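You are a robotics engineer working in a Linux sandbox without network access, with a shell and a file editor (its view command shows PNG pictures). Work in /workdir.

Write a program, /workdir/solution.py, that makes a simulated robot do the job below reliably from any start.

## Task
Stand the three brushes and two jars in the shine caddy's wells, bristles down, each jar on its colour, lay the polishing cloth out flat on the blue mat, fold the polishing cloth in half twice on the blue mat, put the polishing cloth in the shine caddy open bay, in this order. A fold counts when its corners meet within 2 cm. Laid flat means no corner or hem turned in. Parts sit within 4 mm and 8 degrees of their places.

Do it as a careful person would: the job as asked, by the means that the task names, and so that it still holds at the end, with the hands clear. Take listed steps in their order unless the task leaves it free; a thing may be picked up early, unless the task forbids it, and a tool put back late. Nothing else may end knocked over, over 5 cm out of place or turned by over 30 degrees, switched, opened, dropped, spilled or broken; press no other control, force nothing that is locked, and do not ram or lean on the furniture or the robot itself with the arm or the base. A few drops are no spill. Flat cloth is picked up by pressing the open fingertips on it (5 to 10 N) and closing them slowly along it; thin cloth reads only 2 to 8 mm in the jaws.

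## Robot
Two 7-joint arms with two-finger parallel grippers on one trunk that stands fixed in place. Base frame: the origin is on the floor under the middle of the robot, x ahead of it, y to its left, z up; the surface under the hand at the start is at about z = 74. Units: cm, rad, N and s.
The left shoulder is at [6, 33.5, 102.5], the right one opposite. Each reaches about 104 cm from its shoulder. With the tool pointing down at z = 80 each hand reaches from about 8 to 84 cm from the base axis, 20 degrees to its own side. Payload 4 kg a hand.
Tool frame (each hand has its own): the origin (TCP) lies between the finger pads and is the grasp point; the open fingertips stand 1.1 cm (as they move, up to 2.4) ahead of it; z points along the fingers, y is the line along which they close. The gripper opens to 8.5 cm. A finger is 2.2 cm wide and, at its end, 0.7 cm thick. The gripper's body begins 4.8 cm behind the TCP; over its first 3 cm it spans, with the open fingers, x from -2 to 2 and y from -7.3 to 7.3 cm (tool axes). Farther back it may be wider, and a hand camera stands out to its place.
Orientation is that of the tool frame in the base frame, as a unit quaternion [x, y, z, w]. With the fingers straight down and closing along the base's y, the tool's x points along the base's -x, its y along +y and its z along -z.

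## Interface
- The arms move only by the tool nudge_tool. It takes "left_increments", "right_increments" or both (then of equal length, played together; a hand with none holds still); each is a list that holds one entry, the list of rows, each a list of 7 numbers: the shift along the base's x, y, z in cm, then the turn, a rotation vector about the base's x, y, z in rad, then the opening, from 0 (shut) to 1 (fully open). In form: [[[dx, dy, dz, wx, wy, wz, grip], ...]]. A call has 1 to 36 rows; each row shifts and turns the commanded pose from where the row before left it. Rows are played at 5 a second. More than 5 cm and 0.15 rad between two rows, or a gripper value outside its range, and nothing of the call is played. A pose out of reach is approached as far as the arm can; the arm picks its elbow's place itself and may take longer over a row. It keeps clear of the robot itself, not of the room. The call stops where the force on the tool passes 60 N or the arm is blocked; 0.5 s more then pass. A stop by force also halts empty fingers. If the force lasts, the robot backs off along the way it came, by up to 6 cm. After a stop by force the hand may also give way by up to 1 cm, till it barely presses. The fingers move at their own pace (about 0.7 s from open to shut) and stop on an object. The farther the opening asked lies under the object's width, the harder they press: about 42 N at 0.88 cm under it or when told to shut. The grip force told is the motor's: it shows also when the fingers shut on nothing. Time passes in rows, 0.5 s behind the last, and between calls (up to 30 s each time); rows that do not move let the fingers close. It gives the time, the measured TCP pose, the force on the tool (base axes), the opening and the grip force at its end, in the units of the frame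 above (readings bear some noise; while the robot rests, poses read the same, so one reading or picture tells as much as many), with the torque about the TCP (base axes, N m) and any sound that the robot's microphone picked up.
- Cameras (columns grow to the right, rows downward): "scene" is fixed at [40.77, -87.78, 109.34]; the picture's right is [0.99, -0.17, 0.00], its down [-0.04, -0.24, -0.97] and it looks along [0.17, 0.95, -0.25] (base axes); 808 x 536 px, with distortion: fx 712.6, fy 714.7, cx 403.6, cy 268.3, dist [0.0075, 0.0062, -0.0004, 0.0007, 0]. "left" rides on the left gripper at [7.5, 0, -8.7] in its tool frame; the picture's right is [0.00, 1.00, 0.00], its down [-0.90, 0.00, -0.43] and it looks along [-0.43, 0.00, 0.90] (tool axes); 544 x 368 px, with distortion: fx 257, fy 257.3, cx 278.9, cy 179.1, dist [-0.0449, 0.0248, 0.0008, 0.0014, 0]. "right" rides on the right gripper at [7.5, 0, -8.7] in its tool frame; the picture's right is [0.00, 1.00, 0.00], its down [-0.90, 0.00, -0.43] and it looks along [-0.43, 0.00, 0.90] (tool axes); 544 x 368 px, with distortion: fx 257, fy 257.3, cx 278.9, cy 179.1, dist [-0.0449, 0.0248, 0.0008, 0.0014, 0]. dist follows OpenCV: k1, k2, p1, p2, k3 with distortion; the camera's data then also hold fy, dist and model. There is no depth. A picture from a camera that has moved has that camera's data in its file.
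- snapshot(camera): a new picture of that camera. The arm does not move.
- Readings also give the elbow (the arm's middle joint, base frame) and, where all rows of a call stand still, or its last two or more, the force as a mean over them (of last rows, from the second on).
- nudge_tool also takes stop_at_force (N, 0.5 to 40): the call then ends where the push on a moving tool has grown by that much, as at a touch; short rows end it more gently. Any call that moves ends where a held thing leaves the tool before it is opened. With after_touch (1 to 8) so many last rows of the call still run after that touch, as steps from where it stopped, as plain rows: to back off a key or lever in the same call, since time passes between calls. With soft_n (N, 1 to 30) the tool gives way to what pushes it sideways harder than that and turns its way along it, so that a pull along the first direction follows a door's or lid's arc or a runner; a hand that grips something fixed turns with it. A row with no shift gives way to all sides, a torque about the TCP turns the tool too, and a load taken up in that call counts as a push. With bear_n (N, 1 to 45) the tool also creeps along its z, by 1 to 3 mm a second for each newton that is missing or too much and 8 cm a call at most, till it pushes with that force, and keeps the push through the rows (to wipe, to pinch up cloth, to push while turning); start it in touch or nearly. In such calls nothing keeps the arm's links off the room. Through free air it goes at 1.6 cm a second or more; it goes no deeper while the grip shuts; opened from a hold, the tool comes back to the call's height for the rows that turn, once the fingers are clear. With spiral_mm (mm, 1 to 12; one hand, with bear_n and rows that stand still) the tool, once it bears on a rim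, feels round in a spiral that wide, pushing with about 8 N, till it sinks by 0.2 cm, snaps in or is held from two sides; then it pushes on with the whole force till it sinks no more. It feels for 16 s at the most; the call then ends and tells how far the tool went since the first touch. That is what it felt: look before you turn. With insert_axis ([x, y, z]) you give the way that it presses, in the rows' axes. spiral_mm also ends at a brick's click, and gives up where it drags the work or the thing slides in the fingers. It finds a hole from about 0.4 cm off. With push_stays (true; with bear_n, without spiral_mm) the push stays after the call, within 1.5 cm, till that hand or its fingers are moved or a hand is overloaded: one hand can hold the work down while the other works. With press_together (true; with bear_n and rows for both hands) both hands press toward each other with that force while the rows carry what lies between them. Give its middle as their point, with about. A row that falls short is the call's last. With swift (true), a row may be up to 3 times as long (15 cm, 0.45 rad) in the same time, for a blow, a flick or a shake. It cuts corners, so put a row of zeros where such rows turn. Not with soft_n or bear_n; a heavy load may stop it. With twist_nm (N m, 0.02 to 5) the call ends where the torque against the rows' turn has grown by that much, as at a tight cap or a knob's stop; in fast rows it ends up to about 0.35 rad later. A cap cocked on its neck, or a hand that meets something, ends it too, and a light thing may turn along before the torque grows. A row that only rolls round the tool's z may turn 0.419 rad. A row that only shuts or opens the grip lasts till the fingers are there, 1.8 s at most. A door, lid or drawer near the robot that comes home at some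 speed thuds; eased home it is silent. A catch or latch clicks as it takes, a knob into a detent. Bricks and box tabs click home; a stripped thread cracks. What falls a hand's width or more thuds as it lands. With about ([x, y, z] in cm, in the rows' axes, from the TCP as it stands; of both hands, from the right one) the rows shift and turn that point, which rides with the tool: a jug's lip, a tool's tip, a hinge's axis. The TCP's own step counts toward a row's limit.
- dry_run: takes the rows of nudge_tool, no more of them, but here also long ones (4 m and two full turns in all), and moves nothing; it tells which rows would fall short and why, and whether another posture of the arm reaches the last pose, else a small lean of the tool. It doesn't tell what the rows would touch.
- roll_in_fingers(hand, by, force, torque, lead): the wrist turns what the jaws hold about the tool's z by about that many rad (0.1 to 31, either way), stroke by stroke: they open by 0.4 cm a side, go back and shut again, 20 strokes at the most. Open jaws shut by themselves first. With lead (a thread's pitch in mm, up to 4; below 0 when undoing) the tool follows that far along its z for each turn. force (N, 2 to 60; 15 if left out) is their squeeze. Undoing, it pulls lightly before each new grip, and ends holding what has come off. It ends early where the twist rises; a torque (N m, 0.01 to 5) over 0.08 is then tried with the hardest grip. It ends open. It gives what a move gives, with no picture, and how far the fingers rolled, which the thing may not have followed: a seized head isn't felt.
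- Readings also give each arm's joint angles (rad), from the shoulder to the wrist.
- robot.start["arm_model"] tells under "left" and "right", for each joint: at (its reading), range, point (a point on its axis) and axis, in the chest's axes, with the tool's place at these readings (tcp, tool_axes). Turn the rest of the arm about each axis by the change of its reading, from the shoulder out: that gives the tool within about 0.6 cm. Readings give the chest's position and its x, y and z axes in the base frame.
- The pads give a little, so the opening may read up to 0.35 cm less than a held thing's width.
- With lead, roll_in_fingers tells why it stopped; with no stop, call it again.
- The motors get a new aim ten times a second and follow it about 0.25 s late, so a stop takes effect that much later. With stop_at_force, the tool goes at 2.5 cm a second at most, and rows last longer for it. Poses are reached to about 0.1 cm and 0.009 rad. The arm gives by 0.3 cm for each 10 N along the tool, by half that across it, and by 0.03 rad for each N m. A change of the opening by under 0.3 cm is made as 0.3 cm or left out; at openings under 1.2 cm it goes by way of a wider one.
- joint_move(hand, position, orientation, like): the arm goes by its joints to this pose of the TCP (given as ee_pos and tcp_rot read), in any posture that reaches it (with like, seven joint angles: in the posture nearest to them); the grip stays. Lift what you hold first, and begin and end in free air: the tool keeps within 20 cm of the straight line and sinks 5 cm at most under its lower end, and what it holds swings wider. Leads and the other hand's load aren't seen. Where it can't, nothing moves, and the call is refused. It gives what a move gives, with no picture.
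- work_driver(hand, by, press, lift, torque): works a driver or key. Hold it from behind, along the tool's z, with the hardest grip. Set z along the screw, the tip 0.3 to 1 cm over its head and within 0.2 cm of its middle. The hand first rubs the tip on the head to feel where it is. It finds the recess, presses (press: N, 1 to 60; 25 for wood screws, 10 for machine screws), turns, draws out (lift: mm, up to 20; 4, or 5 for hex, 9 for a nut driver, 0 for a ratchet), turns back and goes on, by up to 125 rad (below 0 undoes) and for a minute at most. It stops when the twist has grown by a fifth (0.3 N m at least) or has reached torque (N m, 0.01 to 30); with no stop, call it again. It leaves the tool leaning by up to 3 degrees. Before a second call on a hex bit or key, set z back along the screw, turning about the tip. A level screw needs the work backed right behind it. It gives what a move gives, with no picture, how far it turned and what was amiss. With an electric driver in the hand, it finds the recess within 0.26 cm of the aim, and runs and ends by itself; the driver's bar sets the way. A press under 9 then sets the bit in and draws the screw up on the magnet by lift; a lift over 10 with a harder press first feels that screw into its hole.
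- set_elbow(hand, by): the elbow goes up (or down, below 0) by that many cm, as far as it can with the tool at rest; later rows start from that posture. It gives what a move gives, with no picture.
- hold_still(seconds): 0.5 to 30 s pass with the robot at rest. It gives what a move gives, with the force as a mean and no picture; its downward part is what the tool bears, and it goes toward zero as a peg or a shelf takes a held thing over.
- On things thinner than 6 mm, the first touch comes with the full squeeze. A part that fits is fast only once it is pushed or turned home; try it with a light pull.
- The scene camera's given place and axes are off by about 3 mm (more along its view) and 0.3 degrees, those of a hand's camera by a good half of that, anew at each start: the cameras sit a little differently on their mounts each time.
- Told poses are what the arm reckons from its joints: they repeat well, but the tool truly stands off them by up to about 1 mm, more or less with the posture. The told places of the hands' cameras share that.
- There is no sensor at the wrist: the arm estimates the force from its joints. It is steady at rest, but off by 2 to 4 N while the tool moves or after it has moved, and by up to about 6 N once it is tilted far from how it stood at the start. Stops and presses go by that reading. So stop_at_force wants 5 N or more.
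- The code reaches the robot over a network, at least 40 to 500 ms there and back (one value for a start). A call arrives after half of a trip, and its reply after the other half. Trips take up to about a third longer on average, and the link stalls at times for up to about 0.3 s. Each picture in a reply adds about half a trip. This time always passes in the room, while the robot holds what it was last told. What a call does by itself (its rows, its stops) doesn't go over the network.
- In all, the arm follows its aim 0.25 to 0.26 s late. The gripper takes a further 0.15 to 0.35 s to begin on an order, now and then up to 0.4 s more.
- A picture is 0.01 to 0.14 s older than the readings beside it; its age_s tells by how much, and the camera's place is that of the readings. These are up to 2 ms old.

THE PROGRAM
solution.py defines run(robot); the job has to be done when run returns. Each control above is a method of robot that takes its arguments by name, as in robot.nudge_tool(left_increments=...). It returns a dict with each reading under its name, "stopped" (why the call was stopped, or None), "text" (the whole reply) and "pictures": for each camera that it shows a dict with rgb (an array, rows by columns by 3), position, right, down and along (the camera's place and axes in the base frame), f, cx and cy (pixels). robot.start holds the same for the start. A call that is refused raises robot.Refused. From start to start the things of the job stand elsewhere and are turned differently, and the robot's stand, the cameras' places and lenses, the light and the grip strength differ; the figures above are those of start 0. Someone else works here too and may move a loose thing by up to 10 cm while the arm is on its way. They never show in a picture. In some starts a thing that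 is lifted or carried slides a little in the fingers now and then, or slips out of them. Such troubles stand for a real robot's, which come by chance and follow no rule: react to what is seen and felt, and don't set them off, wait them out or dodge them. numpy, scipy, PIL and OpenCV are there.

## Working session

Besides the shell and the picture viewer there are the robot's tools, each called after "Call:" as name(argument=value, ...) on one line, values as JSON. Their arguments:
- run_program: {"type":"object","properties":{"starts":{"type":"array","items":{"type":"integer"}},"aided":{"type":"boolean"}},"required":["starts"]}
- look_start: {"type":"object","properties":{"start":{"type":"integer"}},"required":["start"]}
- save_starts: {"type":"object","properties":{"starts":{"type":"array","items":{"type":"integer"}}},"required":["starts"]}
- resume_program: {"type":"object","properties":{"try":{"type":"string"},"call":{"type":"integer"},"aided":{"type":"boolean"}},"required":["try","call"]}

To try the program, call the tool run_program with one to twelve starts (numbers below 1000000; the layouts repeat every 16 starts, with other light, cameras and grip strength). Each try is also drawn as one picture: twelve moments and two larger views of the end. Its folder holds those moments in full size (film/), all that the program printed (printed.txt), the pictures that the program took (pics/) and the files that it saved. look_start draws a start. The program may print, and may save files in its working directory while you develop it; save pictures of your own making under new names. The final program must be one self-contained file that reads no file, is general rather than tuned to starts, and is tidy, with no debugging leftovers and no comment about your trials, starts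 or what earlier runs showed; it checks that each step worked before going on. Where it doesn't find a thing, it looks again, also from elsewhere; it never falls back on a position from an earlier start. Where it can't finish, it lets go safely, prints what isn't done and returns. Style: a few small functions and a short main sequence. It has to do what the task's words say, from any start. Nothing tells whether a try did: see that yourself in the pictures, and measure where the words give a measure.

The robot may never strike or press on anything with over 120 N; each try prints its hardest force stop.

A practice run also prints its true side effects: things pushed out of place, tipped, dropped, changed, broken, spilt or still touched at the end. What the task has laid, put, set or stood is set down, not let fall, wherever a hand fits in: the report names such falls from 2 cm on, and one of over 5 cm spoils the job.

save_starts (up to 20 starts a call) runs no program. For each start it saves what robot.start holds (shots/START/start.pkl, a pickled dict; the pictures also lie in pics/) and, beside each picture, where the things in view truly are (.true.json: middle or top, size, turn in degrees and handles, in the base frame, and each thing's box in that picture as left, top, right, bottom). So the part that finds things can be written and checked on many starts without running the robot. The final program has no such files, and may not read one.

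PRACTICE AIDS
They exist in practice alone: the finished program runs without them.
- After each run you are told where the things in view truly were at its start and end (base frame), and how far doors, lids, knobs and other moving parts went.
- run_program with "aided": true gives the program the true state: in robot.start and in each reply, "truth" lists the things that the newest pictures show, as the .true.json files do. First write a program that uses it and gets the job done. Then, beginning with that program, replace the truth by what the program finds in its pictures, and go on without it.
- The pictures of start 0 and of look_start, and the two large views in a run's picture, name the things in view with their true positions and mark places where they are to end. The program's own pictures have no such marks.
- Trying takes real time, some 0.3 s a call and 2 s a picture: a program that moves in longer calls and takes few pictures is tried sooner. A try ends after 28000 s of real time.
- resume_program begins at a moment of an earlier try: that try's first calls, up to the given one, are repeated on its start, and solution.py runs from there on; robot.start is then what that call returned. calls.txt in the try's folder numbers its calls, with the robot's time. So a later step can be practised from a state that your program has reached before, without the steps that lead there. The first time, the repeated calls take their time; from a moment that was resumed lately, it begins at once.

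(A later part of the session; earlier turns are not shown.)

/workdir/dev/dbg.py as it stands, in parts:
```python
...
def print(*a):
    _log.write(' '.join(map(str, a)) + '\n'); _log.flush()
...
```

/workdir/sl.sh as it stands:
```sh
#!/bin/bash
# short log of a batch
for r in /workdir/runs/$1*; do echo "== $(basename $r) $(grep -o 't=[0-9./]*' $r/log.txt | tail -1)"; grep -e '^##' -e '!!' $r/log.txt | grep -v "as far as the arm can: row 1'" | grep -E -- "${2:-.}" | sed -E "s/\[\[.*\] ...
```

```bash
cd /workdir; ./sl.sh 109 'flat\?|STEP (near|left|right|None|flat)|doubts' 3000 | awk '/start(124|127|132|130|122)/{p=1} /start(120|121|123|125|126|128|129)/{p=0} p' | tr ';' '\n'
```

```text
== 109_start122 t=798.1/2075
flat? [74.4 -6.5] [15. 14.8 13.8 16.7] [0.3 0.7 0.8 3.6] 1.9 213
doubts 10.3 10.8 18.1 []
STEP None
flat? [69.6 1.9] [29.1 25.1 28.9 23.4] [0.3 0.8 0.9 1.3] 0.9 702
doubts 1.6 2.3 3.9 []
STEP near
flat? [69.4 3.9] [31.2 25.3 31.9 25.4] [0.3 0.4 1.1 0.4] 0.2 792
flat? [68.3 3.8] [32.2 23.2 32.7 26. ] [0.4 0.1 0.1 0.5] 0.2 795
doubts 2.5 0.7 0.8 []
STEP left
flat? [70.9 3.8] [32.7 25.5 32.5 24.7] [0.1 0.6 0.7 0.4] 0.1 817
flat? [70.6 3.3] [32.8 25.7 32.5 25.4] [0.2 0.3 0.2 0.5] 0.1 834
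STEP flat


== 109_start124 t=1456.4/3410
flat? [72.8 -0.2] [15.7 15.2 13.9 17.1] [0.5 2.1 0.7 3. ] 1.4 217
doubts 12.9 11.5 13.4 []
STEP None
flat? [71.9 6.8] [29. 25.2 29.8 22.2] [0.7 0.2 1.2 1.4] 0.4 687
doubts 1.5 2.9 4.6 []
STEP near
flat? [69.1 8.2] [31.3 25.4 31.8 25.1] [0.4 1.5 0.8 0.5] 0.3 788
flat? [67.6 8.2] [32.2 25.3 32.5 25.3] [0.2 0.9 0.1 0.4] 0.1 817
doubts 1.5 1.8 1.2 []
STEP right
flat? [69.8 8.8] [32. 25.4 32.2 24.3] [0.2 1. 0.7 0.8] 0.4 792
flat? [71.9 8.4] [32. 25.4 32.6 25.3] [0.2 1. 0.3 1.2] 0.2 816
doubts 2.0 2.0 2.6 [right]
STEP near
flat? [69.2 8.5] [31.7 25.3 31.8 25.3] [0.2 1.1 0.5 1. ] 0.3 796
flat? [69.2 7.2] [31.5 25.4 32.7 25. ] [0.3 0.4 0.1 1.3] 0.2 806
flat? [68.9 7.4] [32.5 25.4 32.1 25.5] [0.2 0.3 0.1 1.1] 0.1 821
doubts 1.0 0.9 2.5 [near]
STEP left
flat? [69.3 8.6] [32.5 23.9 32. 24.9] [1.1 0.6 0.1 0.2] 0.2 783
flat? [67.5 6.8] [33.3 25.4 28.3 25.5] [1.1 1.2 0.4 0. ] 0.3 772
doubts 1.8 2.2 4.1 [left]
STEP near
flat? [69.9 6.5] [32.8 25.5 30.7 25.5] [0.9 0.4 0.4 0. ] 0.2 808
flat? [68.7 6.1] [32.1 25.2 32.6 25.6] [0.9 0.1 0.1 0.1] 0.1 821
STEP flat


== 109_start127 t=1342.6/3720
flat? [79. 10.3] [12.7 12.8 21.1 17.4] [0.3 0.1 5.3 3.5] 3.0 218
doubts 10.4 12.6 15.2 []
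STEP None
flat? [70.4 13.8] [30.5 24.2 26.7 22.6] [1. 1.2 2.2 0.1] 0.5 655
doubts 5.2 2.6 6.6 []
STEP left
flat? [69. 13.6] [28.7 24.6 29.5 22.5] [2.2 0.5 0.6 0.8] 1.0 681
doubts 1.8 3.5 4.7 [left]
STEP near
flat? [69.5 11.9] [31.2 24.9 32.2 25.4] [0.9 0.1 1.9 0.1] 0.7 784
flat? [66.6 11.4] [32.4 25.5 32.8 25.2] [0.1 0.4 1.9 0.1] 0.2 821
flat? [70.5 12.8] [32.6 25.5 32.4 25.4] [0.1 0.3 1.3 0.1] 0.3 824
flat? [68.2 12.4] [32.9 25.5 32.4 25.4] [0.2 0.2 1.1 0.1] 0.2 828
doubts 1.9 0.9 2.0 []
STEP left
flat? [69.7 13.7] [32.4 25.3 32.3 25.6] [0.2 1.1 0.7 0.1] 0.1 820
flat? [69.6 13.4] [32.5 25.5 32.8 25.6] [0.1 1. 0.3 0.2] 0.1 833
doubts 1.8 1.5 0.9 [left]
STEP right
flat? [70.7 14.7] [32.7 25.6 32.3 25.2] [0.2 1.2 0.1 0.3] 0.1 822
flat? [70.6 14.6] [32.6 25.7 32.6 25.4] [0.1 1.1 0.1 0.2] 0.1 829
doubts 1.6 1.5 0.8 [right]
STEP left
flat? [69.7 12.9] [32.6 25.1 31.5 25.3] [0.6 0.3 0.9 0.8] 0.2 799
flat? [69.8 12.8] [32.6 25.6 32.1 25.3] [0.4 0.3 0.7 0.1] 0.2 822
STEP flat


== 109_start130 t=983.2/2720
flat? [75.3 -5.8] [15.4 13.3 14.7 16.4] [0.3 0.8 2. 1.9] 1.6 219
doubts 12.2 13.2 15.3 []
STEP None
flat? [74.5 5.3] [26.9 22.3 29.5 16.6] [0.1 0.3 0.2 0.3] 1.0 560
doubts 2.6 7.1 2.6 []
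STEP near
flat? [69.5 5.7] [30.1 25.5 33.1 25.1] [0.1 0.7 0.3 0.6] 0.6 793
flat? [70.5 6.4] [31.9 25.8 31.9 25.2] [0.5 0.4 0.2 0.5] 0.2 815
flat? [70.8 3.5] [30.4 26.4 32.3 24.5] [0.1 0.2 0.8 0.1] 0.3 797
doubts 1.0 2.0 1.1 []
STEP near
flat? [70.9 3.8] [32.2 25.2 32.3 25.6] [0.3 0.6 0.2 0.2] 0.2 820
flat? [71.2 3.9] [32.2 25.6 32.1 25.8] [0.6 0.2 0.1 0.3] 0.2 827
STEP flat


== 109_start132 t=1451.3/3692
flat? [78.2 3.4] [15. 11. 17.2 17.2] [0.7 0.1 4. 2.3] 2.9 202
doubts 11.8 12.0 16.7 []
STEP None
flat? [81.3 20.8] [11.4 49.3 32.8 26.9] [ 5.7 17.1 3.4 0.6] 15.0 342
doubts 15.6 4.0 3.9 []
STEP right
flat? [70. 13.1] [32.9 21. 28.9 26. ] [1.7 0.7 0.1 0.2] 0.6 713
doubts 4.9 1.5 3.0 []
STEP left
flat? [71.1 13.7] [32.9 24.5 32.2 25.6] [0.6 0.9 0. 1.2] 0.3 810
flat? [70.5 14.3] [33.1 25.8 32.3 25.8] [0.3 1.6 0.3 1.1] 0.1 837
flat? [70.8 15.1] [33. 25.9 32.6 25.7] [0.3 1.7 0.2 0.7] 0.1 841
doubts 2.9 2.7 1.4 []
STEP right
flat? [70.7 13.3] [33.1 25.5 32.6 25.3] [0.4 1.3 0.8 1.4] 0.2 821
flat? [71.6 12.2] [32.8 26. 32.8 26. ] [0.2 1.6 0.4 1.2] 0.1 844
flat? [71.9 12.6] [33. 26.1 32.9 25.9] [0.2 1.7 0.3 0.9] 0.1 849
doubts 2.6 2.5 1.8 [right]
STEP left
flat? [68.5 13.1] [32.9 25.9 32.6 25.9] [1. 0.2 1.9 0.1] 0.1 841
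flat? [70.6 12.9] [33. 25.4 32.6 25.9] [1.3 0.2 1.9 0.1] 0.1 835
flat? [70.4 13.1] [32.8 25.9 32.6 26. ] [0.7 0.1 0.5 0.1] 0.2 846
STEP flat
flat? [55.5 3.2] [18. 14.5 11.6 15.9] [1.6 0.8 0. 0. ] 2.1 212
doubts 9.8 10.0 11.3 []
STEP None
flat? [81.9 12.8] [ 4.8 34.2 23.8 14. ] [0. 0.4 4.5 0. ] 3.2 221
doubts 5.6 17.4 9.7 []
STEP None
```

```bash
cd /workdir; ./sl.sh 109 'juts|lower|box|in bay' 1500
```

```text
== 109_start120 t=652.2/1687
lowered [0.05 0.06 0.03] [-3.1, -0.4, 6.9];lowered [0.02 0.07 0.02] [-2.6, -0.3, 2.1];lowered [ 0.01 -0.04 -0.02] [-2.0, -0.6, 1.9];lowered [-0.01 -0.02 0.02] [-2.4, 0.9, 2.1];lowered [ 0.08 -0.03 0.3 ] [-2.0, 0.4, 0.3];w 0.21 0.16 juts [1.6 1. ] sides [15.4 -9.9];juts [2. 2.1] sides [20.1 -5.5];box folded [54.9 7.2] [16. 25.7 15.9 25.7] [0.1 0.1 0.4 0.1] [16.2 26.1] 410 ;w 8.53 0.29 juts [1.8 2. ] sides [20.2 -5.5];lower -5.399999999999999 -5.600000000000001;box folded [54.6 -0.1] [16.7 12.7 16.3 13.1] [0.1 0.2 0.2 0.8] [13.1 16.8] 212 ;w 0.47 0.47 juts [2.6 2.4] sides [ 6.5 -6.3];in bay [-8.73 -6.67] [8.26 7.11];box bay [ 64.4 -27. ] [16.4 13.1 16.1 12.9] [0.3 0.2 0.3 0.6] [13.2 16.7] 210 ;

== 109_start121 t=951.5/2592
lowered [ 0.09 0.06 -0.13] [-0.4, -0.9, 7.1];lowered [ 0.06 0.04 -0.21] [0.7, 0.0, 3.3];lowered [ 0. -0.02 -0.17] [0.9, -1.0, 7.6];lowered [ 0.01 0.03 -0.01] [0.2, -0.7, 4.3];lowered [ 0.01 -0.09 0.18] [0.4, -0.8, 1.3];w 0.16 0.16 juts [1.6 1.8] sides [16.8 -8.8];juts [2.3 1.85] sides [19.9 -5.3];box folded [54.7 7.2] [15.4 25.4 16. 25.7] [0.2 0.2 0.3 0.2] [16.3 26.1] 402 ;w 8.49 0.28 juts [2.1 2.3] sides [19.9 -5.6];lower -5.499999999999993 -5.699999999999992;box folded [54.2 0.3] [16.1 12.8 17.2 12.7] [0.1 0.5 0.5 1.1] [13.1 17.1] 210 ;w 0.48 0.39 juts [3. 3.] sides [ 6.8 -6. ];in bay [-9.43 -6.89] [7.63 6.23];box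 bay [ 64. -22.] [16.1 13. 17. 12.9] [0.1 0.3 0.4 0.7] [13.1 17. ] 214 ;

== 109_start122 t=798.1/2075
lowered [ 0. 0.05 -0.03] [1.5, -1.6, -1.0];lowered [-0.03 -0.02 -0.1 ] [1.0, 0.6, -2.4];lowered [-0.06 -0.02 0.05] [-1.3, -1.1, -1.5];lowered [0.06 0.02 0.09] [-0.3, -3.3, -3.8];lowered [ 0.04 -0.07 -0.13] [-0.8, -0.8, 1.3];w 0.19 0.16 juts [1.8 1.5] sides [16.4 -9.4];juts [2.05 1.95] sides [19.6 -6.1];box folded [54.7 6.7] [16.4 26.1 15.6 26.1] [0.3 0.5 0.3 0.4] [16.5 26.6] 417 ;w 8.51 0.29 juts [2.6 2.1] sides [19.8 -6.4];lower -6.399999999999999 -6.399999999999999;box folded [54.4 0.2] [16.2 13. 16. 12.7] [0.3 0.7 0.3 0.1] [13.2 16.4] 207 ;w 0.61 0.45 juts [2.9 2.5] sides [ 6.5 -6.5];in bay [-8.85 -6.5 ] [8.25 7.59];box bay [ 64.3 -26.6] [16.1 13.1 16.6 12.7] [0.4 0.2 0.6 0.5] [13.2 16.7] 210 ;

== 109_start123 t=891.3/2222
lowered [ 0.1 0.01 -0.06] [0.9, -0.4, -0.7];lowered [-0.04 0.01 -0.08] [1.0, -1.7, -0.2];lowered [ 0.07 0.06 -0.34] [0.3, -0.9, 1.1];lowered [ 0.09 -0.01 0.41] [1.1, 0.4, -2.4];lowered [-0.08 0.06 0.41] [-0.5, 0.5, -2.3];w 0.17 0.0 juts [1.9 1. ] sides [13.9 -9.6];w 0.17 0.0 juts [1.9 0.3] sides [14.9 -9.7];w 0.17 0.21 juts [1.9 0.7] sides [15. -9.8];juts [2.45 1.55] sides [18.8 -5.9];box folded [54.7 6.4] [15.8 25.3 16.5 25.9] [0.6 0.2 0.7 0.3] [16.5 26.2] 411 ;w 8.53 0.23 juts [2.5 2.3] sides [18.9 -6.6];lower -5.899999999999999 -6.499999999999993;box folded [54.1 -0.6] [16.2 13. 16. 12.9] [0.4 0.2 0.7 0.1] [13.1 16.7] 207 ;w 0.88 0.44 juts [3.1 2.9] sides [ 5.7 -7.2];in bay [-8.45 -6.92] [8.62 6.82];box bay [ 64.8 -27.4] [16.4 13.3 17.1 13. ] [0.2 0.1 1.5 0.4] [13.4 17.1] 217 ;

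== 109_start124 t=1456.4/3410
lowered [-0.03 0. 1.83] [-0.3, 1.3, 1.5];lowered [0.09 0.01 1.99] [-0.5, -0.2, 2.7];lowered [ 0.07 0.03 -0.1 ] [1.4, 1.8, 2.2];lowered [ 0.1 -0.05 -0.04] [0.0, 0.8, 1.0];lowered [-0.04 0. -0.04] [0.6, -0.4, 5.3];lowered [-0.09 0.02 -0.05] [-1.1, 1.7, 1.4];w 0.16 0.16 juts [1.9 1.1] sides [18.8 -6.8];juts [2.6 2.45] sides [21. -4.1];juts [1.75 1.9 ] sides [21. -4.];box folded [55. 8.4] [16.2 26.1 15.6 25.5] [0.2 0.4 0.3 0.1] [16.2 26.3] 410 ;w 8.48 0.28 juts [1.9 1.7] sides [21.5 -4.7];lower -4.299999999999997 -4.599999999999994;box folded [54.6 1.4] [16.7 13. 16.1 13.1] [0.1 0.5 0.5 0.9] [13.3 16.8] 212 ;

== 109_start125 t=735.4/2036
lowered [ 0.04 -0.05 -0.42] [-0.7, -2.1, 3.0];lowered [ 0.08 -0.01 -0.62] [-2.0, 0.1, 2.6];lowered [ 0.09 -0.03 -0.51] [0.0, -0.3, 4.6];lowered [ 0.08 -0. -0.2 ] [-0.1, -1.5, 0.7];lowered [ 0.02 -0.01 -0.1 ] [-1.8, -1.2, 2.6];w 0.15 0.15 juts [1.8 1.8] sides [20.3 -5.2];juts [2.7 2.35] sides [21.5 -3.7];juts [1.95 2.05] sides [21.9 -3.4];box folded [55.1 9.2] [16.3 25.5 16.2 26.2] [0.5 0.1 0.5 0.1] [16.4 26.4] 419 ;w 8.52 0.24 juts [1.7 2. ] sides [22.4 -3.6];lower -4.0 -4.299999999999997;box folded [54.6 2.2] [16.6 12.4 16.6 13.3] [0.3 0.4 0.1 0.7] [13.2 16.9] 211 ;w 0.53 0.41 juts [2.8 2.4] sides [ 8.2 -4.4];in bay [-8.78 -6.51] [8.3 7.86];box bay [ 64.6 -21.4] [16.5 12.7 16. 13.1] [0.4 0.2 0.2 0.4] [13.2 16.6] 209 ;

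== 109_start126 t=632.8/1593
lowered [ 0.15 0.06 -0.05] [-0.2, -0.5, 3.7];lowered [ 0.04 -0.01 0.15] [0.4, -0.7, 0.1];lowered [ 0.06 0.04 -0.2 ] [-0.3, 0.6, 3.3];lowered [ 0.02 -0.04 -0.1 ] [-0.4, -1.3, 2.9];lowered [-0.08 -0.05 -0.2 ] [-0.9, 0.2, 3.1];w 0.2 0.2 juts [1.8 1.1] sides [ 15.3 -10.4];juts [1.95 0.8 ] sides [17.9 -8. ];juts [2.05 1.5 ] sides [18.6 -7.3];box folded [55. 5.8] [16.1 25.8 16.2 26.2] [0.3 0.2 0.6 0.4] [16.4 26.7] 419 ;w 8.53 0.28 juts [2.2 1.4] sides [18.7 -7.3];lower -7.5 -7.199999999999999;box folded [54.8 -1.5] [16.4 12.9 16.7 13.2] [0.2 0.4 0.3 0.7] [13.2 17.1] 215 ;w 0.55 0.47 juts [2.7 2. ] sides [ 4.8 -8.4];in bay [-8.76 -6.53] [8.71 8.23];box bay [ 64.5 -26.3] [16.2 13.3 16. 12.9] [0.5 0.2 0.4 0.2] [13.4 16.7] 211 ;

== 109_start127 t=1342.6/3720
lowered [-0.02 0.03 1.87] [-0.3, 0.2, 3.6];lowered [-0.05 -0.12 -0.78] [-1.5, -0.6, 0.4];lowered [ 0.04 -0.03 -0.15] [-0.5, 1.7, 2.8];lowered [ 0.08 -0.02 0.08] [-0.8, 1.3, 0.9];lowered [-0.05 0. 0.04] [-2.5, 0.1, 2.1];w 0.17 0.17 juts [1.3 1.6] sides [26.5 1. ];juts [1.45 1.7 ] sides [21.5 -3.8];juts [2.8 2.5] sides [21.3 -4.1];juts [1.3 1.6] sides [21.7 -3.6];juts [1.9 2.05] sides [21.5 -3.8];box folded [55. 8.7] [15.7 25.6 16.1 26.3] [0.3 0.2 0.5 0.2] [16.4 26.7] 413 ;w 8.53 0.27 juts [1.9 2.1] sides [21.7 -4.1];lower -4.4999999999999964 -4.599999999999998;box folded [54.3 2. ] [16.3 12.8 16.4 13.2] [0.3 0.7 0.3 0.5] [13.3 16.7] 211 ;w 0.48 0.53 juts [3. 2.6] sides [ 8.3 -4.6];in bay [-9.08 -6.56] [7.84 7.29];box bay [ 60.4 -18.4] [16.3 12.8 15.9 12.9] [0.3 0.2 0.1 0.3] [13.1 16.6] 206 ;

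== 109_start128 t=620.8/1570
lowered [-0.03 -0.01 -0.04] [-1.9, 1.2, 0.7];lowered [ 0.1 -0.01 -0.2 ] [-0.6, 0.8, 4.3];lowered [ 0.1 -0. -0.13] [-2.5, 0.2, 1.6];lowered [ 0.02 -0.04 0.29] [-1.3, 0.0, 0.2];lowered [-0.01 0.07 0.1 ] [-0.5, -0.4, 0.1];w 0.15 0.15 juts [1.8 1.6] sides [19.4 -6.2];juts [2.15 1.8 ] sides [19.5 -6.2];box folded [54.6 6.7] [16.1 25.9 16.7 26.4] [0.1 0.3 0.2 0.4] [16.6 26.7] 428 ;w 8.52 0.24 juts [2.6 2.2] sides [19.7 -6.4];lower -6.299999999999997 -5.799999999999997;box folded [54.6 -0.2] [16.5 13. 17.3 13.3] [0. 0.4 0.6 1.8] [13.4 17.4] 219 ;w 0.48 0.48 juts [2.8 2.6] sides [ 6.5 -6.7];in bay [-9.13 -6.52] [7.66 7.03];box bay [ 61. -17.3] [16.4 13.1 15.7 13. ] [0.3 0.2 0.3 0.6] [13.3 16.7] 209 ;

== 109_start129 t=677.6/1732
lowered [ 0.07 0.04 -0.06] [0.0, -0.3, 0.3];lowered [-0.04 0.01 -0.15] [-1.0, 0.3, 4.4];lowered [ 0. -0.04 1.6 ] [0.2, -1.0, -0.9];lowered [ 0.15 -0.03 0.3 ] [-0.6, -0.5, 0.1];lowered [-0.03 0.01 0.13] [-1.3, -1.5, -0.1];w 0.16 0.16 juts [1.8 0.7] sides [ 15.6 -10. ];juts [2.2 1.85] sides [19.6 -5.8];box folded [54.6 7. ] [15.9 25.6 16. 25.6] [0.2 0.4 0.4 0. ] [16.2 26.1] 410 ;w 8.53 0.28 juts [2.4 1.8] sides [19.8 -5.8];lower -5.799999999999994 -5.999999999999993;box folded [54.5 0.4] [16.6 12.7 16. 13.2] [0.3 0.4 0.1 0.6] [13.2 16.7] 209 ;w 0.6 0.52 juts [2.6 2.1] sides [ 6.8 -5.9];in bay [-8.53 -6.97] [8.41 6.65];box bay [ 61.4 -21.1] [16.4 12.9 16.1 12.9] [0.3 0.1 0.2 0.6] [13.1 16.7] 209 ;

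== 109_start130 t=983.2/2720
lowered [-0.06 0.07 1.58] [-1.5, 0.1, 2.5];lowered [ 0.09 -0.03 -0.14] [-2.1, 0.6, 6.8];lowered [ 0.05 -0.03 -0.02] [-1.1, -0.1, 2.7];lowered [ 0.06 0.06 -0.3 ] [-1.4, -0.6, 5.6];lowered [ 0.11 -0. -0.05] [-2.1, -0.9, 6.9];lowered [ 0.13 -0.01 -0.1 ] [-1.3, 0.3, 2.5];w 0.15 0.15 juts [1.5 1.7] sides [17.5 -8.3];juts [1.35 1.7 ] sides [20.6 -5.6];juts [3.15 2.9 ] sides [20.1 -5.9];juts [1. 0.95] sides [20.3 -6.6];juts [3.15 3.05] sides [20.3 -5.7];juts [1. 1.1] sides [20.6 -6.3];juts [3.15 3.05] sides [20.5 -5.6];juts [1. 1.05] sides [20.6 -6.2];juts [2. 2.05] sides [20.6 -5.8];box folded [55. 7.6] [16.2 26.2 16.3 25.5] [0. 0.4 0.3 0. ] [16.6 26.6] 422 ;w 8.53 0.24 juts [1.9 2.1] sides [20.6 -5.5];lower -5.5 -5.799999999999997;box folded [54.6 0.9] [16.5 13.1 16.4 13.1] [0.2 0.4 0.1 0.5] [13.3 16.9] 214 ;w 0.48 0.48 juts [2.9 2.3] sides [ 7.3 -5.9];in bay [-9.26 -6.41] [7.71 8.02];box bay [ 64. -26.3] [16.1 13. 16. 12.7] [0.3 0.1 0.6 0.3] [13.1 16.6] 206 ;

== 109_start132 t=1451.3/3692
lowered [ 0.06 0. -0.38] [-2.0, -1.3, 5.6];lowered [-0.01 -0.01 -0.66] [-2.9, -2.2, 3.5];lowered [-0.01 0.03 1.26] [-1.9, -1.3, 1.5];lowered [ 0.06 0.03 -0.02] [-2.5, -2.2, 3.7];lowered [ 0.01 -0. 0.01] [-2.5, -1.4, 4.1];w 0.18 0.15 juts [1.8 1.9] sides [27.3 1.5];juts [1.8 2.15] sides [21.7 -4.2];box folded [54.7 9. ] [16.9 26.2 15.3 26.5] [0.3 0.7 0.4 0.2] [16.7 26.9] 422 ;w 8.51 0.3 juts [2.5 2.2] sides [22.2 -4.1];lower -4.399999999999999 -4.4999999999999964;
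```

```bash
cd /workdir; grep -n -B14 -A3 'cannot get there' runs/109_start132/log.txt | cut -c1-260; grep -n -B10 -A3 'cannot get there' runs/109_start121/log.txt | cut -c1-260; cat src/motion.py
```

```text
603-[414] t=1154.8/2840 l p=[61.48, 19.79, 76.97] a=[0, 25, 0] f=[0.0, 2.3, 1.9] gap=0.3 e=[33, 21, 132] q=[0.4, 0.8, 0.2, 1.9, -0.0, 0.1, -0.3]
604-## w [0.3]
605-[415] t=1155.8/2843 l p=[61.44, 19.63, 78.24] a=[0, 25, 0] f=[-0.6, 0.2, -3.0] gap=0.22 e=[32, 22, 133] q=[0.4, 0.7, 0.2, 1.9, -0.0, 0.1, -0.3]
606-[416] t=1159.6/2857 l p=[61.16, 8.88, 84.74] a=[0, 25, 0] f=[-0.7, 0.3, -1.4] gap=0.22 e=[27, 15, 135] q=[0.7, 0.7, 0.3, 1.7, -0.0, 0.4, -0.5] r p=[45.85, 9.93, 83.38] a=[2, 76, 0] f=[-2.1, -2.9, 5.4] gap=0.3 e=[31, -2, 116] q=[0.9, 1.3, -0.7, 1.9, 2.1, 1.
607-[417] snap left
608-## lower -4.399999999999999 -4.4999999999999964
609-[418] t=1166.2/2877 l p=[61.21, 4.71, 83.41] a=[0, 25, 10] f=[0.0, 3.0, -1.2] gap=0.22 e=[44, 30, 119] q=[0.1, 1.2, -1.2, 1.5, 1.6, 1.4, -1.5] r p=[45.86, 6.24, 82.32] a=[-7, 76, 17] f=[-1.7, -2.4, 5.8] gap=0.3 e=[36, -4, 111] q=[0.8, 1.4, -0.8, 1.9, 2.2, 
610-   !! ['right hand out of reach, approached as far as the arm can: row 4 (row 4: joint 6, 7 at its end (1 is at the shoulder); s']
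611-[419] t=1169.3/2887
612-   !! ['left hand out of reach, approached as far as the arm can: row 1']
613-[420] t=1170.5/2890
614-   !! ['right hand out of reach, approached as far as the arm can: row 1']
615-[421] t=1174.0/2902 l p=[61.23, 3.94, 82.89] a=[0, 25, 11] f=[0.0, 2.2, -1.4] gap=0.22 e=[46, 29, 116] q=[0.1, 1.3, -1.3, 1.4, 1.7, 1.5, -1.5] r p=[45.93, 6.25, 82.29] a=[-6, 76, 17] f=[-1.8, -3.3, 4.5] gap=0.3 e=[36, -4, 111] q=[0.8, 1.4, -0.8, 1.9, 2.2, 
616-   !! ['right hand out of reach, approached as far as the arm can: row 1 (row 1: joint 6, 7 at its end (1 is at the shoulder); s']
617:Trying again: the hands cannot get there.
618-[422] t=1175.9/2907 r p=[45.92, 6.26, 82.27] a=[-7, 76, 18] f=[-3.3, -2.9, 5.4] gap=4.51 e=[36, -4, 111] q=[0.8, 1.4, -0.8, 1.9, 2.2, 2.0, -3.1]
619-[423] t=1176.9/2910 r p=[45.77, 5.8, 83.31] a=[-7, 76, 17] f=[-3.8, -2.0, 7.0] gap=4.51 e=[36, -5, 112] q=[0.8, 1.4, -0.8, 1.9, 2.1, 2.1, -3.1]
620-   !! ['right hand out of reach, approached as far as the arm can: row 1 (row 1: joint 6, 7 at its end (1 is at the shoulder); s']
222-## edge 18.8
223-[142] t=283.5/623 l p=[50.79, 14.64, 111.38] a=[-25, 20, 0] f=[3.2, -0.5, 0.8] gap=0.21 e=[12, 31, 144] q=[0.4, 0.2, -0.0, 1.5, -0.0, 1.1, 0.1] r p=[50.7, -4.79, 111.38] a=[25, 20, 0] f=[0.5, 0.3, 1.8] gap=0.23 e=[32, -39, 135] q=[2.9, -0.7, 1.5, 1.4, 1.0,
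224-[143] t=289.9/647 l p=[77.18, 14.45, 84.49] a=[-4, 35, 0] f=[2.3, -0.9, 0.8] gap=0.21 e=[35, 20, 130] q=[0.4, 0.9, 0.2, 1.4, -0.1, 0.3, -0.2] r p=[76.41, -4.64, 85.18] a=[4, 35, 0] f=[-0.2, -0.4, 0.9] gap=0.23 e=[47, -35, 109] q=[3.1, -1.4, 1.6, 1.3, 2.0, 
225-   !! ['right hand out of reach, approached as far as the arm can: row 28 (row 28: joint 1 at its end (1 is at the shoulder); sh']
226-[144] t=291.0/651
227-   !! ['left hand out of reach, approached as far as the arm can: row 1']
228-[145] t=292.2/655
229-   !! ['right hand out of reach, approached as far as the arm can: row 1']
230-[146] t=293.3/658 l p=[78.08, 14.37, 83.51] a=[-3, 36, 0] f=[2.8, 0.3, 1.5] gap=0.21 e=[36, 19, 128] q=[0.4, 0.9, 0.3, 1.4, -0.1, 0.3, -0.2] r p=[76.58, -4.62, 84.99] a=[4, 35, 0] f=[0.0, -0.5, 2.0] gap=0.23 e=[47, -35, 111] q=[3.1, -1.4, 1.7, 1.3, 1.9, 1.
231-   !! ['right hand out of reach, approached as far as the arm can: row 1 (row 1: joint 1 at its end (1 is at the shoulder); shor']
232:Trying again: the hands cannot get there.
233-[147] t=295.0/665 r p=[76.6, -4.64, 84.95] a=[4, 35, 0] f=[0.4, -0.2, 1.2] gap=4.53 e=[47, -35, 111] q=[3.1, -1.4, 1.7, 1.3, 1.9, 1.3, -1.2]
234-[148] t=296.4/669 r p=[73.55, -10.68, 94.11] a=[4, 35, 0] f=[-0.6, -0.8, 0.9] gap=4.53 e=[45, -41, 116] q=[2.9, -1.3, 1.5, 1.4, 1.8, 1.4, -1.2]
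235-[149] t=304.3/699 l p=[73.09, 4.93, 87.58] a=[-30, 35, 0] f=[1.8, 0.1, 1.1] gap=0.21 e=[35, 24, 132] q=[0.3, 0.8, -0.1, 1.4, -0.2, 0.3, 0.3]
from collections import namedtuple

import cv2
import numpy as np
from scipy.optimize import least_squares
from scipy.spatial.transform import Rotation

HANDS = ("left", "right")
OTHER = {"left": "right", "right": "left"}
SIDE = {"left": 1, "right": -1}
TABLE = 74.0
MAT = TABLE + 0.1
OPEN = 8.5
WRIST_TO_TCP = 30.95
WRIST_REACH = 71.5
WRIST_LIMITS = 26.0, 73.0
MOST_LEAN = 56
CAMERA_ON_TOP = Rotation.from_quat([1, 0, 0, 0])
UP = np.array([0.0, 0.0, 1.0])
CAMERA = np.array([7.5, 0.0, -8.7])


class Failed(Exception):
    """A step did not work out."""


# ---------------------------------------------------------------- geometry

def unit(v):
    return np.asarray(v, float) / (np.linalg.norm(v) + 1e-9)


def heading(degrees):
    return np.array([np.cos(np.radians(degrees)), np.sin(np.radians(degrees))])


def bearing(v):
    return np.degrees(np.arctan2(v[1], v[0]))


def wrap(degrees, period=360):
    return (degrees + period / 2) % period - period / 2


def at(xy, z):
    return np.array([xy[0], xy[1], z], float)


def aim(yaw=0, lean=0, roll=0):
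    """Tool pointing down, camera on the far side, leaning forward along the yaw (degrees)."""
    return Rotation.from_euler("ZXY", [yaw, roll, -lean], degrees=True) * CAMERA_ON_TOP


def angles(turn):
    yaw, roll, pitch = (turn * CAMERA_ON_TOP.inv()).as_euler("ZXY", degrees=True)
    return np.array([yaw, -pitch, roll])


def shoulder(hand):
    return np.array([6.0, 33.5 * SIDE[hand], 102.5])


def reaches(hand, point, turn):
    wrist = point - WRIST_TO_TCP * turn.apply(UP)
    return np.linalg.norm(wrist - shoulder(hand)) < WRIST_REACH


def least_lean(hand, points, yaw, least=0):
    """The smallest lean with which the hand reaches all the points, or else the largest one."""
    return next((lean for lean in range(least, MOST_LEAN) if all(reaches(hand, p, aim(yaw, lean)) for p in points)), MOST_LEAN)


def workable(hand, place, turn):
    """The turn, tilted about the TCP where the wrist would come too near the shoulder or a little too far from it."""
    line, along = place - shoulder(hand), turn.apply(UP)
    span, wrist = np.linalg.norm(line), np.linalg.norm(line - WRIST_TO_TCP * along)
    if WRIST_LIMITS[0] < wrist < WRIST_LIMITS[1]:
        return turn
    needed = (span ** 2 + WRIST_TO_TCP ** 2 - np.clip(wrist, *WRIST_LIMITS) ** 2) / (2 * span * WRIST_TO_TCP)
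    tilt = np.arccos(np.clip(needed, -1, 1)) - np.arccos(along @ unit(line))
    return Rotation.from_rotvec(max(tilt, -0.14) * unit(np.cross(line, along))) * turn


def change(start, goal):
    """The shift and the turn that lead from one pose to another."""
    return np.r_[np.subtract(goal[0], start[0]), (goal[1] * start[1].inv()).as_rotvec()]


def between(hand, start, goal, share):
    """The workable pose at this share of the way from start to goal, with the goal's opening."""
    shift, turn = np.split(share * change(start, goal), 2)
    return start[0] + shift, workable(hand, start[0] + shift, Rotation.from_rotvec(turn) * start[1]), goal[2]


def tip_ahead(gap):
    """How far the fingertips stand ahead of the TCP at this opening."""
    return 2.4 - 1.3 * (gap / OPEN) ** 2


def tips_at(point, turn):
    """The pose that puts the shut fingertips at the point."""
    return point - tip_ahead(0) * turn.apply(UP), turn


# ---------------------------------------------------------------- arms

class Arms:
    """Moves both hands along straight legs and keeps track of their commanded poses."""

    def __init__(self, robot):
        self.robot = robot
        self.reading = robot.start
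        self.place, self.turn, self.gap = {}, {}, {}
        self.camera_shift = {hand: np.zeros(2) for hand in HANDS}
        for hand in HANDS:
            self.sync(hand)
            self.gap[hand] = OPEN

    def sync(self, hand):
        self.place[hand] = self.tcp(hand)
        self.turn[hand] = Rotation.from_quat(self.reading[hand + "_tcp_rot"])

    def tcp(self, hand):
        return np.array(self.reading[hand + "_ee_pos"], float)

    def width(self, hand):
        return self.reading[hand + "_finger_gap"]

    def look(self, camera):
        picture = dict(self.robot.snapshot(camera=camera)["pictures"][camera])
        picture["position"] = picture["position"] + self.camera_shift.get(camera, np.zeros(2)) @ [picture["right"], picture["down"]]
        return picture

    def play(self, rows, **options):
        """Plays rows for one or both hands; True if all of them were played in full."""
        for first in range(0, len(next(iter(rows.values()))), 36):
            part = {hand: np.array(own[first:first + 36], float) for hand, own in rows.items()}
            self.reading = self.robot.nudge_tool(
                **{hand + "_increments": [own.tolist()] for hand, own in part.items()}, **options)
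            cut = bool(self.reading["stopped"]) or "out of reach" in self.reading["text"]
            for hand, own in part.items():
                self.place[hand] = self.place[hand] + own[:, :3].sum(0)
                for row in own:
                    self.turn[hand] = Rotation.from_rotvec(row[3:6]) * self.turn[hand]
                self.gap[hand] = own[-1, 6] * OPEN
                if cut or np.linalg.norm(self.place[hand] - self.tcp(hand)) > 0.8:
                    self.sync(hand)
            if cut:
                return False
        return True

    def move(self, *legs, step=4.0, ease=False, rest=0, **options):
        """Each leg maps hands to (place, turn, gap), where None or a missing item means no change."""
        hands = [hand for hand in HANDS if any(hand in leg for leg in legs)]
        now = {hand: (self.place[hand], self.turn[hand], self.gap[hand]) for hand in hands}
        way = [now]
        for leg in legs:
            goal = {hand: [old if new is None else new for old, new in
                           zip(now[hand], [*leg.get(hand, ()), None, None, None])] for hand in hands}
            changes = np.array([change(now[hand], goal[hand]) for hand in hands])
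            count = max(1, np.linalg.norm(changes[:, :3], axis=1).max() / step, np.linalg.norm(changes[:, 3:], axis=1).max() / 0.143)
            shares = np.linspace(0, 1, int(np.ceil(count * (1.6 if ease else 1))) + 1)
            done, *shares = (1 - np.cos(np.pi * shares)) / 2 if ease else shares
            while shares:
                poses = {hand: between(hand, now[hand], goal[hand], shares[0]) for hand in hands}
                if shares[0] > done + 1e-4 and any(np.linalg.norm(change(way[-1][hand], poses[hand])[3:]) > 0.148 for hand in hands):
                    shares.insert(0, (done + shares[0]) / 2)
                else:
                    way.append(poses)
                    done = shares.pop(0)
            now = goal
        way += way[-1:] * rest
        return self.play({hand: [[*change(a[hand], b[hand]), b[hand][2] / OPEN] for a, b in zip(way, way[1:])] for hand in hands}, **options)

    def raise_elbows(self, hands=HANDS):
        for hand in hands:
            self.reading = self.robot.set_elbow(hand=hand, by=30)

    def fell_short(self):
        return not self.reading["stopped"] or "blocked" in self.reading["text"]

    def twisted(self, hand, swing=2.2):
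        joints = self.reading[hand + "_joint angles"]
        return abs(joints[0]) > swing or abs(joints[4]) > 1.6 or abs(joints[6]) > 2.4

    def untwist(self, hand, place, turn):
        """Brings an arm whose shoulder or wrist has flipped over back to its usual posture, at a pose in free air."""
        print("## untwist", hand, self.reading[hand + "_joint angles"])
        try:
            self.reading = self.robot.joint_move(hand=hand, position=list(place), orientation=turn.as_quat().tolist(),
                                                 like=[0, 0.5, 0, 1.7, 0, 0.6, 0])
        except self.robot.Refused:
            self.raise_elbows([hand])
        self.sync(hand)

    def turn_cameras_up(self):
        """Half a turn of each wrist, the way its joint allows, so that leaning lifts the camera."""
        self.play({hand: [[0, 0, 0, 0, 0, np.sign(self.reading[hand + "_joint angles"][6]) * SIDE[hand] * np.pi / 8, 1]] * 8
                   for hand in HANDS})
```

```bash
cd /workdir; ls runs/109_start122 runs/109_start122/film; ls runs/109_start122/pics | tail -12; cat dev/w2.py | head -80; cat final.py
```

```text
runs/109_start122:
calls.txt
film
film.png
log.txt
pics
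printed.txt
solution.py

runs/109_start122/film:
00_0s.png
01_40s.png
02_64s.png
03_104s.png
04_131s.png
05_188s.png
06_235s.png
07_336s.png
08_426s.png
09_595s.png
10_702s.png
11_798s.png
343_left.json
343_left.png
361_left.json
361_left.png
368_left.json
368_left.png
370_right.json
370_right.png
387_right.json
387_right.png
395_right.json
395_right.png

_run = run
class Cut(BaseException): pass
def run(robot):
    spy = Spy(robot); spy.cap = 1450
    try: _run(spy)
    except Cut: print('## CUT')
"""Builds the self-contained program without any debugging: python3 final.py"""
import re, ast
s=''.join(open('/workdir/src/'+n+'.py').read() for n in 'motion vision shapes parts cloth fold'.split())
out=[]
for l in s.split('\n'):
    t=l.strip()
    if re.match(r'(if slack == 1: )?print\(f?"(##|   )',t) or re.match(r'(mark|meet|show_box)\(',t): continue
    out.append(l)
s='\n'.join(out)
tree=ast.parse(s)
for h in ast.walk(tree):
    if isinstance(h,ast.ExceptHandler) and h.name and not any(isinstance(n,ast.Name) and n.id==h.name for n in ast.walk(h)):
        out[h.lineno-1]=out[h.lineno-1].replace(' as '+h.name,'')
s='\n'.join(out)
ast.parse(s)
open('/workdir/solution.py','w').write(s)
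print(len(out),'lines')
```

```bash
cd /workdir; for s in 120 121 122 123 124 125 126 127 128 129 130 132; do f=runs/109_start$s/log.txt; n=$(grep -n '## lower ' $f | head -1 | cut -d: -f1); echo "== $s"; sed -n "$((n-16)),$((n+1))p" $f | grep -o ' r p=.*' | sed -E 's/f=\[[^]]*\] //' | cut -c1-150 | sed -n '1p;2p;3p;$p' ; sed -n "$((n-2))p" $f | grep -o ' r p=.*' | sed -E 's/f=\[[^]]*\] //' ; done
```

```text
== 120
 r p=[43.87, 15.11, 78.19] a=[89, 21, -80] gap=5.64 e=[-3, 8, 109] q=[1.8, 1.4, 0.6, 1.9, -1.1, -0.9, 1.1]
 r p=[47.17, 15.12, 74.37] a=[91, 19, -76] gap=5.64 e=[2, 9, 107] q=[1.7, 1.4, 0.6, 1.9, -1.0, -0.8, 1.0]
 r p=[46.61, 15.15, 76.92] a=[91, 19, -76] gap=2.6 e=[1, 8, 110] q=[1.7, 1.4, 0.6, 1.9, -1.0, -0.8, 1.1]
 r p=[46.09, -3.65, 76.93] a=[-48, 55, 66] gap=0.29 e=[9, 7, 115] q=[1.5, 1.3, 0.3, 1.9, -1.7, -1.0, -1.3]
 r p=[46.28, 7.59, 83.26] a=[3, 76, 0] gap=0.29 e=[6, 5, 120] q=[1.6, 1.1, 0.4, 2.0, -1.4, -1.0, 0.0]
== 121
 r p=[43.86, 14.73, 78.21] a=[93, 17, -80] gap=5.63 e=[-2, 8, 109] q=[1.8, 1.4, 0.6, 1.9, -1.1, -0.9, 1.1]
 r p=[47.18, 14.71, 74.37] a=[91, 19, -76] gap=5.63 e=[2, 9, 108] q=[1.7, 1.4, 0.6, 1.9, -1.0, -0.9, 1.1]
 r p=[46.56, 14.79, 76.9] a=[91, 19, -76] gap=2.65 e=[2, 8, 110] q=[1.7, 1.4, 0.6, 1.9, -1.0, -0.9, 1.1]
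 r p=[45.92, -3.93, 76.89] a=[-47, 55, 66] gap=0.28 e=[10, 7, 115] q=[1.5, 1.3, 0.3, 1.9, -1.6, -1.1, -1.3]
 r p=[46.08, 7.08, 83.2] a=[3, 76, 0] gap=0.28 e=[7, 5, 121] q=[1.6, 1.1, 0.4, 2.0, -1.4, -1.0, 0.0]
== 122
 r p=[43.89, 14.74, 78.22] a=[89, 21, -80] gap=5.6 e=[-2, 8, 109] q=[1.8, 1.4, 0.6, 1.9, -1.1, -0.9, 1.1]
 r p=[47.24, 14.8, 74.35] a=[91, 19, -76] gap=5.6 e=[2, 9, 108] q=[1.7, 1.4, 0.6, 1.9, -1.0, -0.9, 1.1]
 r p=[46.56, 14.83, 76.91] a=[90, 20, -76] gap=2.59 e=[2, 8, 110] q=[1.7, 1.4, 0.6, 1.9, -1.0, -0.9, 1.1]
 r p=[46.46, -4.64, 76.91] a=[-48, 54, 65] gap=0.29 e=[10, 7, 115] q=[1.5, 1.3, 0.3, 2.0, -1.6, -1.0, -1.3]
 r p=[46.37, 7.19, 83.22] a=[2, 76, 0] gap=0.29 e=[7, 5, 120] q=[1.6, 1.1, 0.4, 2.0, -1.4, -1.0, 0.0]
== 123
 r p=[43.94, 13.76, 78.08] a=[91, 19, -80] gap=5.65 e=[-2, 8, 109] q=[1.8, 1.4, 0.6, 2.0, -1.1, -0.9, 1.1]
 r p=[47.26, 13.85, 74.21] a=[90, 20, -76] gap=5.65 e=[2, 9, 107] q=[1.7, 1.4, 0.6, 1.9, -1.0, -0.9, 1.0]
 r p=[46.62, 13.89, 76.75] a=[90, 20, -76] gap=2.65 e=[2, 8, 110] q=[1.7, 1.4, 0.6, 2.0, -0.9, -0.9, 1.0]
 r p=[46.33, -4.12, 76.71] a=[-49, 53, 65] gap=0.23 e=[11, 7, 115] q=[1.5, 1.3, 0.3, 1.9, -1.6, -1.1, -1.3]
 r p=[46.45, 6.25, 83.06] a=[2, 76, 0] gap=0.23 e=[7, 5, 121] q=[1.6, 1.1, 0.4, 2.0, -1.4, -1.0, -0.0]
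== 124
 r p=[43.79, 16.56, 78.2] a=[90, 21, -80] gap=5.6 e=[-2, 8, 109] q=[1.8, 1.4, 0.6, 1.9, -1.1, -0.9, 1.2]
 r p=[47.17, 16.55, 74.37] a=[89, 21, -76] gap=5.6 e=[2, 9, 108] q=[1.7, 1.4, 0.6, 1.8, -1.0, -0.8, 1.1]
 r p=[46.51, 16.53, 76.9] a=[90, 21, -76] gap=2.56 e=[1, 8, 110] q=[1.7, 1.4, 0.6, 1.9, -1.0, -0.8, 1.1]
 r p=[46.13, -2.5, 76.89] a=[-49, 54, 66] gap=0.28 e=[8, 7, 114] q=[1.5, 1.3, 0.3, 1.9, -1.7, -1.0, -1.2]
 r p=[46.21, 9.08, 83.21] a=[2, 76, 0] gap=0.28 e=[5, 5, 120] q=[1.6, 1.1, 0.4, 1.9, -1.4, -1.0, 0.1]
== 125
 r p=[43.91, 17.27, 78.24] a=[89, 20, -80] gap=5.64 e=[-3, 8, 109] q=[1.8, 1.4, 0.6, 1.9, -1.2, -0.8, 1.2]
 r p=[47.28, 17.29, 74.34] a=[89, 21, -76] gap=5.64 e=[2, 9, 108] q=[1.7, 1.4, 0.6, 1.8, -1.0, -0.8, 1.1]
 r p=[46.73, 17.29, 76.9] a=[89, 20, -76] gap=2.64 e=[1, 8, 110] q=[1.7, 1.4, 0.6, 1.8, -1.0, -0.8, 1.1]
 r p=[46.08, -2.33, 76.97] a=[-49, 53, 66] gap=0.24 e=[7, 7, 114] q=[1.6, 1.3, 0.4, 1.9, -1.7, -1.0, -1.2]
 r p=[46.32, 9.66, 83.27] a=[2, 76, 0] gap=0.24 e=[5, 5, 120] q=[1.6, 1.1, 0.4, 1.9, -1.5, -0.9, 0.1]
== 126
 r p=[43.88, 13.67, 78.3] a=[89, 21, -80] gap=5.6 e=[-2, 8, 109] q=[1.8, 1.4, 0.6, 2.0, -1.1, -0.9, 1.1]
 r p=[47.26, 13.64, 74.38] a=[89, 21, -76] gap=5.6 e=[2, 9, 107] q=[1.7, 1.5, 0.6, 1.9, -1.0, -0.9, 1.0]
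 r p=[46.6, 13.65, 76.96] a=[89, 21, -76] gap=2.6 e=[1, 8, 110] q=[1.7, 1.4, 0.6, 2.0, -0.9, -0.9, 1.0]
 r p=[46.68, -5.74, 76.91] a=[-49, 53, 66] gap=0.28 e=[11, 7, 115] q=[1.5, 1.3, 0.3, 2.0, -1.6, -1.1, -1.3]
 r p=[46.56, 6.07, 83.24] a=[2, 76, 0] gap=0.28 e=[7, 5, 121] q=[1.6, 1.1, 0.4, 2.0, -1.4, -1.0, -0.0]
== 127
 r p=[43.82, 16.66, 78.17] a=[90, 20, -80] gap=5.65 e=[-2, 8, 110] q=[1.8, 1.4, 0.6, 1.9, -1.1, -0.9, 1.2]
 r p=[47.15, 16.7, 74.3] a=[90, 20, -76] gap=5.65 e=[2, 9, 108] q=[1.7, 1.4, 0.6, 1.8, -1.0, -0.8, 1.1]
 r p=[46.52, 16.76, 76.92] a=[90, 20, -76] gap=2.6 e=[2, 8, 110] q=[1.7, 1.4, 0.6, 1.9, -1.0, -0.8, 1.1]
 r p=[45.79, -2.69, 76.84] a=[-48, 54, 66] gap=0.27 e=[8, 7, 115] q=[1.5, 1.3, 0.3, 1.9, -1.7, -1.0, -1.2]
 r p=[45.99, 9.17, 83.23] a=[2, 76, 0] gap=0.27 e=[6, 5, 120] q=[1.6, 1.1, 0.4, 1.9, -1.4, -1.0, 0.1]
== 128
 r p=[43.77, 14.65, 78.22] a=[90, 20, -80] gap=5.61 e=[-2, 8, 110] q=[1.8, 1.4, 0.6, 1.9, -1.1, -0.9, 1.1]
 r p=[47.19, 14.66, 74.35] a=[89, 20, -76] gap=5.61 e=[3, 9, 108] q=[1.7, 1.4, 0.6, 1.9, -1.0, -0.9, 1.1]
 r p=[46.48, 14.63, 76.95] a=[89, 20, -76] gap=2.61 e=[2, 8, 110] q=[1.7, 1.4, 0.6, 1.9, -1.0, -0.9, 1.1]
 r p=[46.2, -4.49, 76.87] a=[-49, 54, 66] gap=0.24 e=[10, 7, 115] q=[1.5, 1.3, 0.3, 2.0, -1.6, -1.1, -1.3]
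 r p=[46.23, 7.01, 83.2] a=[2, 76, 0] gap=0.24 e=[7, 5, 121] q=[1.6, 1.1, 0.3, 2.0, -1.4, -1.0, 0.0]
== 129
 r p=[43.68, 14.82, 78.23] a=[91, 19, -80] gap=5.6 e=[-2, 8, 110] q=[1.8, 1.4, 0.6, 1.9, -1.1, -0.9, 1.1]
 r p=[46.98, 14.78, 74.34] a=[90, 20, -76] gap=5.6 e=[2, 9, 108] q=[1.7, 1.4, 0.6, 1.9, -1.0, -0.9, 1.1]
 r p=[46.41, 14.86, 76.83] a=[90, 20, -76] gap=2.64 e=[1, 8, 110] q=[1.7, 1.4, 0.6, 1.9, -1.0, -0.9, 1.1]
 r p=[46.37, -3.99, 76.86] a=[-49, 54, 66] gap=0.28 e=[10, 7, 115] q=[1.5, 1.3, 0.3, 1.9, -1.6, -1.1, -1.3]
 r p=[46.25, 7.31, 83.16] a=[2, 76, 0] gap=0.28 e=[7, 5, 121] q=[1.6, 1.1, 0.4, 2.0, -1.4, -1.0, 0.0]
== 130
 r p=[43.89, 15.52, 78.17] a=[89, 21, -80] gap=5.6 e=[-2, 8, 109] q=[1.8, 1.4, 0.6, 1.9, -1.1, -0.9, 1.1]
 r p=[47.25, 15.53, 74.25] a=[88, 22, -76] gap=5.6 e=[2, 9, 108] q=[1.7, 1.4, 0.6, 1.9, -1.0, -0.9, 1.1]
 r p=[46.64, 15.59, 76.8] a=[89, 21, -76] gap=2.65 e=[2, 8, 110] q=[1.7, 1.4, 0.6, 1.9, -1.0, -0.8, 1.1]
 r p=[45.95, -3.76, 76.85] a=[-49, 54, 65] gap=0.24 e=[9, 7, 115] q=[1.5, 1.3, 0.3, 1.9, -1.7, -1.0, -1.3]
 r p=[46.16, 7.97, 83.18] a=[2, 76, 0] gap=0.24 e=[6, 5, 120] q=[1.6, 1.1, 0.4, 1.9, -1.4, -1.0, 0.0]
== 132
 r p=[43.59, 17.4, 78.41] a=[88, 22, -80] gap=5.59 e=[26, 2, 112] q=[1.1, 1.3, -0.4, 1.8, 2.3, 1.7, -1.4]
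 r p=[46.89, 17.39, 74.51] a=[88, 22, -76] gap=5.59 e=[29, 1, 111] q=[1.0, 1.4, -0.4, 1.8, 2.4, 1.6, -1.4]
 r p=[46.31, 17.35, 77.02] a=[91, 19, -76] gap=2.55 e=[28, 1, 113] q=[1.0, 1.3, -0.4, 1.8, 2.4, 1.6, -1.4]
 r p=[45.86, 6.24, 82.32] a=[-7, 76, 17] gap=0.3 e=[36, -4, 111] q=[0.8, 1.4, -0.8, 1.9, 2.2, 2.1, -3.1]
 r p=[45.85, 9.93, 83.38] a=[2, 76, 0] gap=0.3 e=[31, -2, 116] q=[0.9, 1.3, -0.7, 1.9, 2.1, 1.8, -2.8]
```

```bash
cd /workdir; python3 - <<'E'
from PIL import Image
import glob
ims=[]
for s in (122,123):
    fs=sorted(glob.glob(f'runs/109_start{s}/pics/*.png'))[-5:]
    print(fs)
    for f in (fs[0],fs[1],fs[-1]):
        ims.append(Image.open(f).convert('RGB'))
W=Image.new('RGB',(544*3,368*2))
for i,m in enumerate(ims): W.paste(m.resize((544,368)),(544*(i%3),368*(i//3)))
W.save('v/a.png')
E
```

```text
['runs/109_start122/pics/361_left.png', 'runs/109_start122/pics/368_left.png', 'runs/109_start122/pics/370_right.png', 'runs/109_start122/pics/387_right.png', 'runs/109_start122/pics/395_right.png']
['runs/109_start123/pics/424_left.png', 'runs/109_start123/pics/431_left.png', 'runs/109_start123/pics/433_right.png', 'runs/109_start123/pics/449_right.png', 'runs/109_start123/pics/458_right.png']
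```

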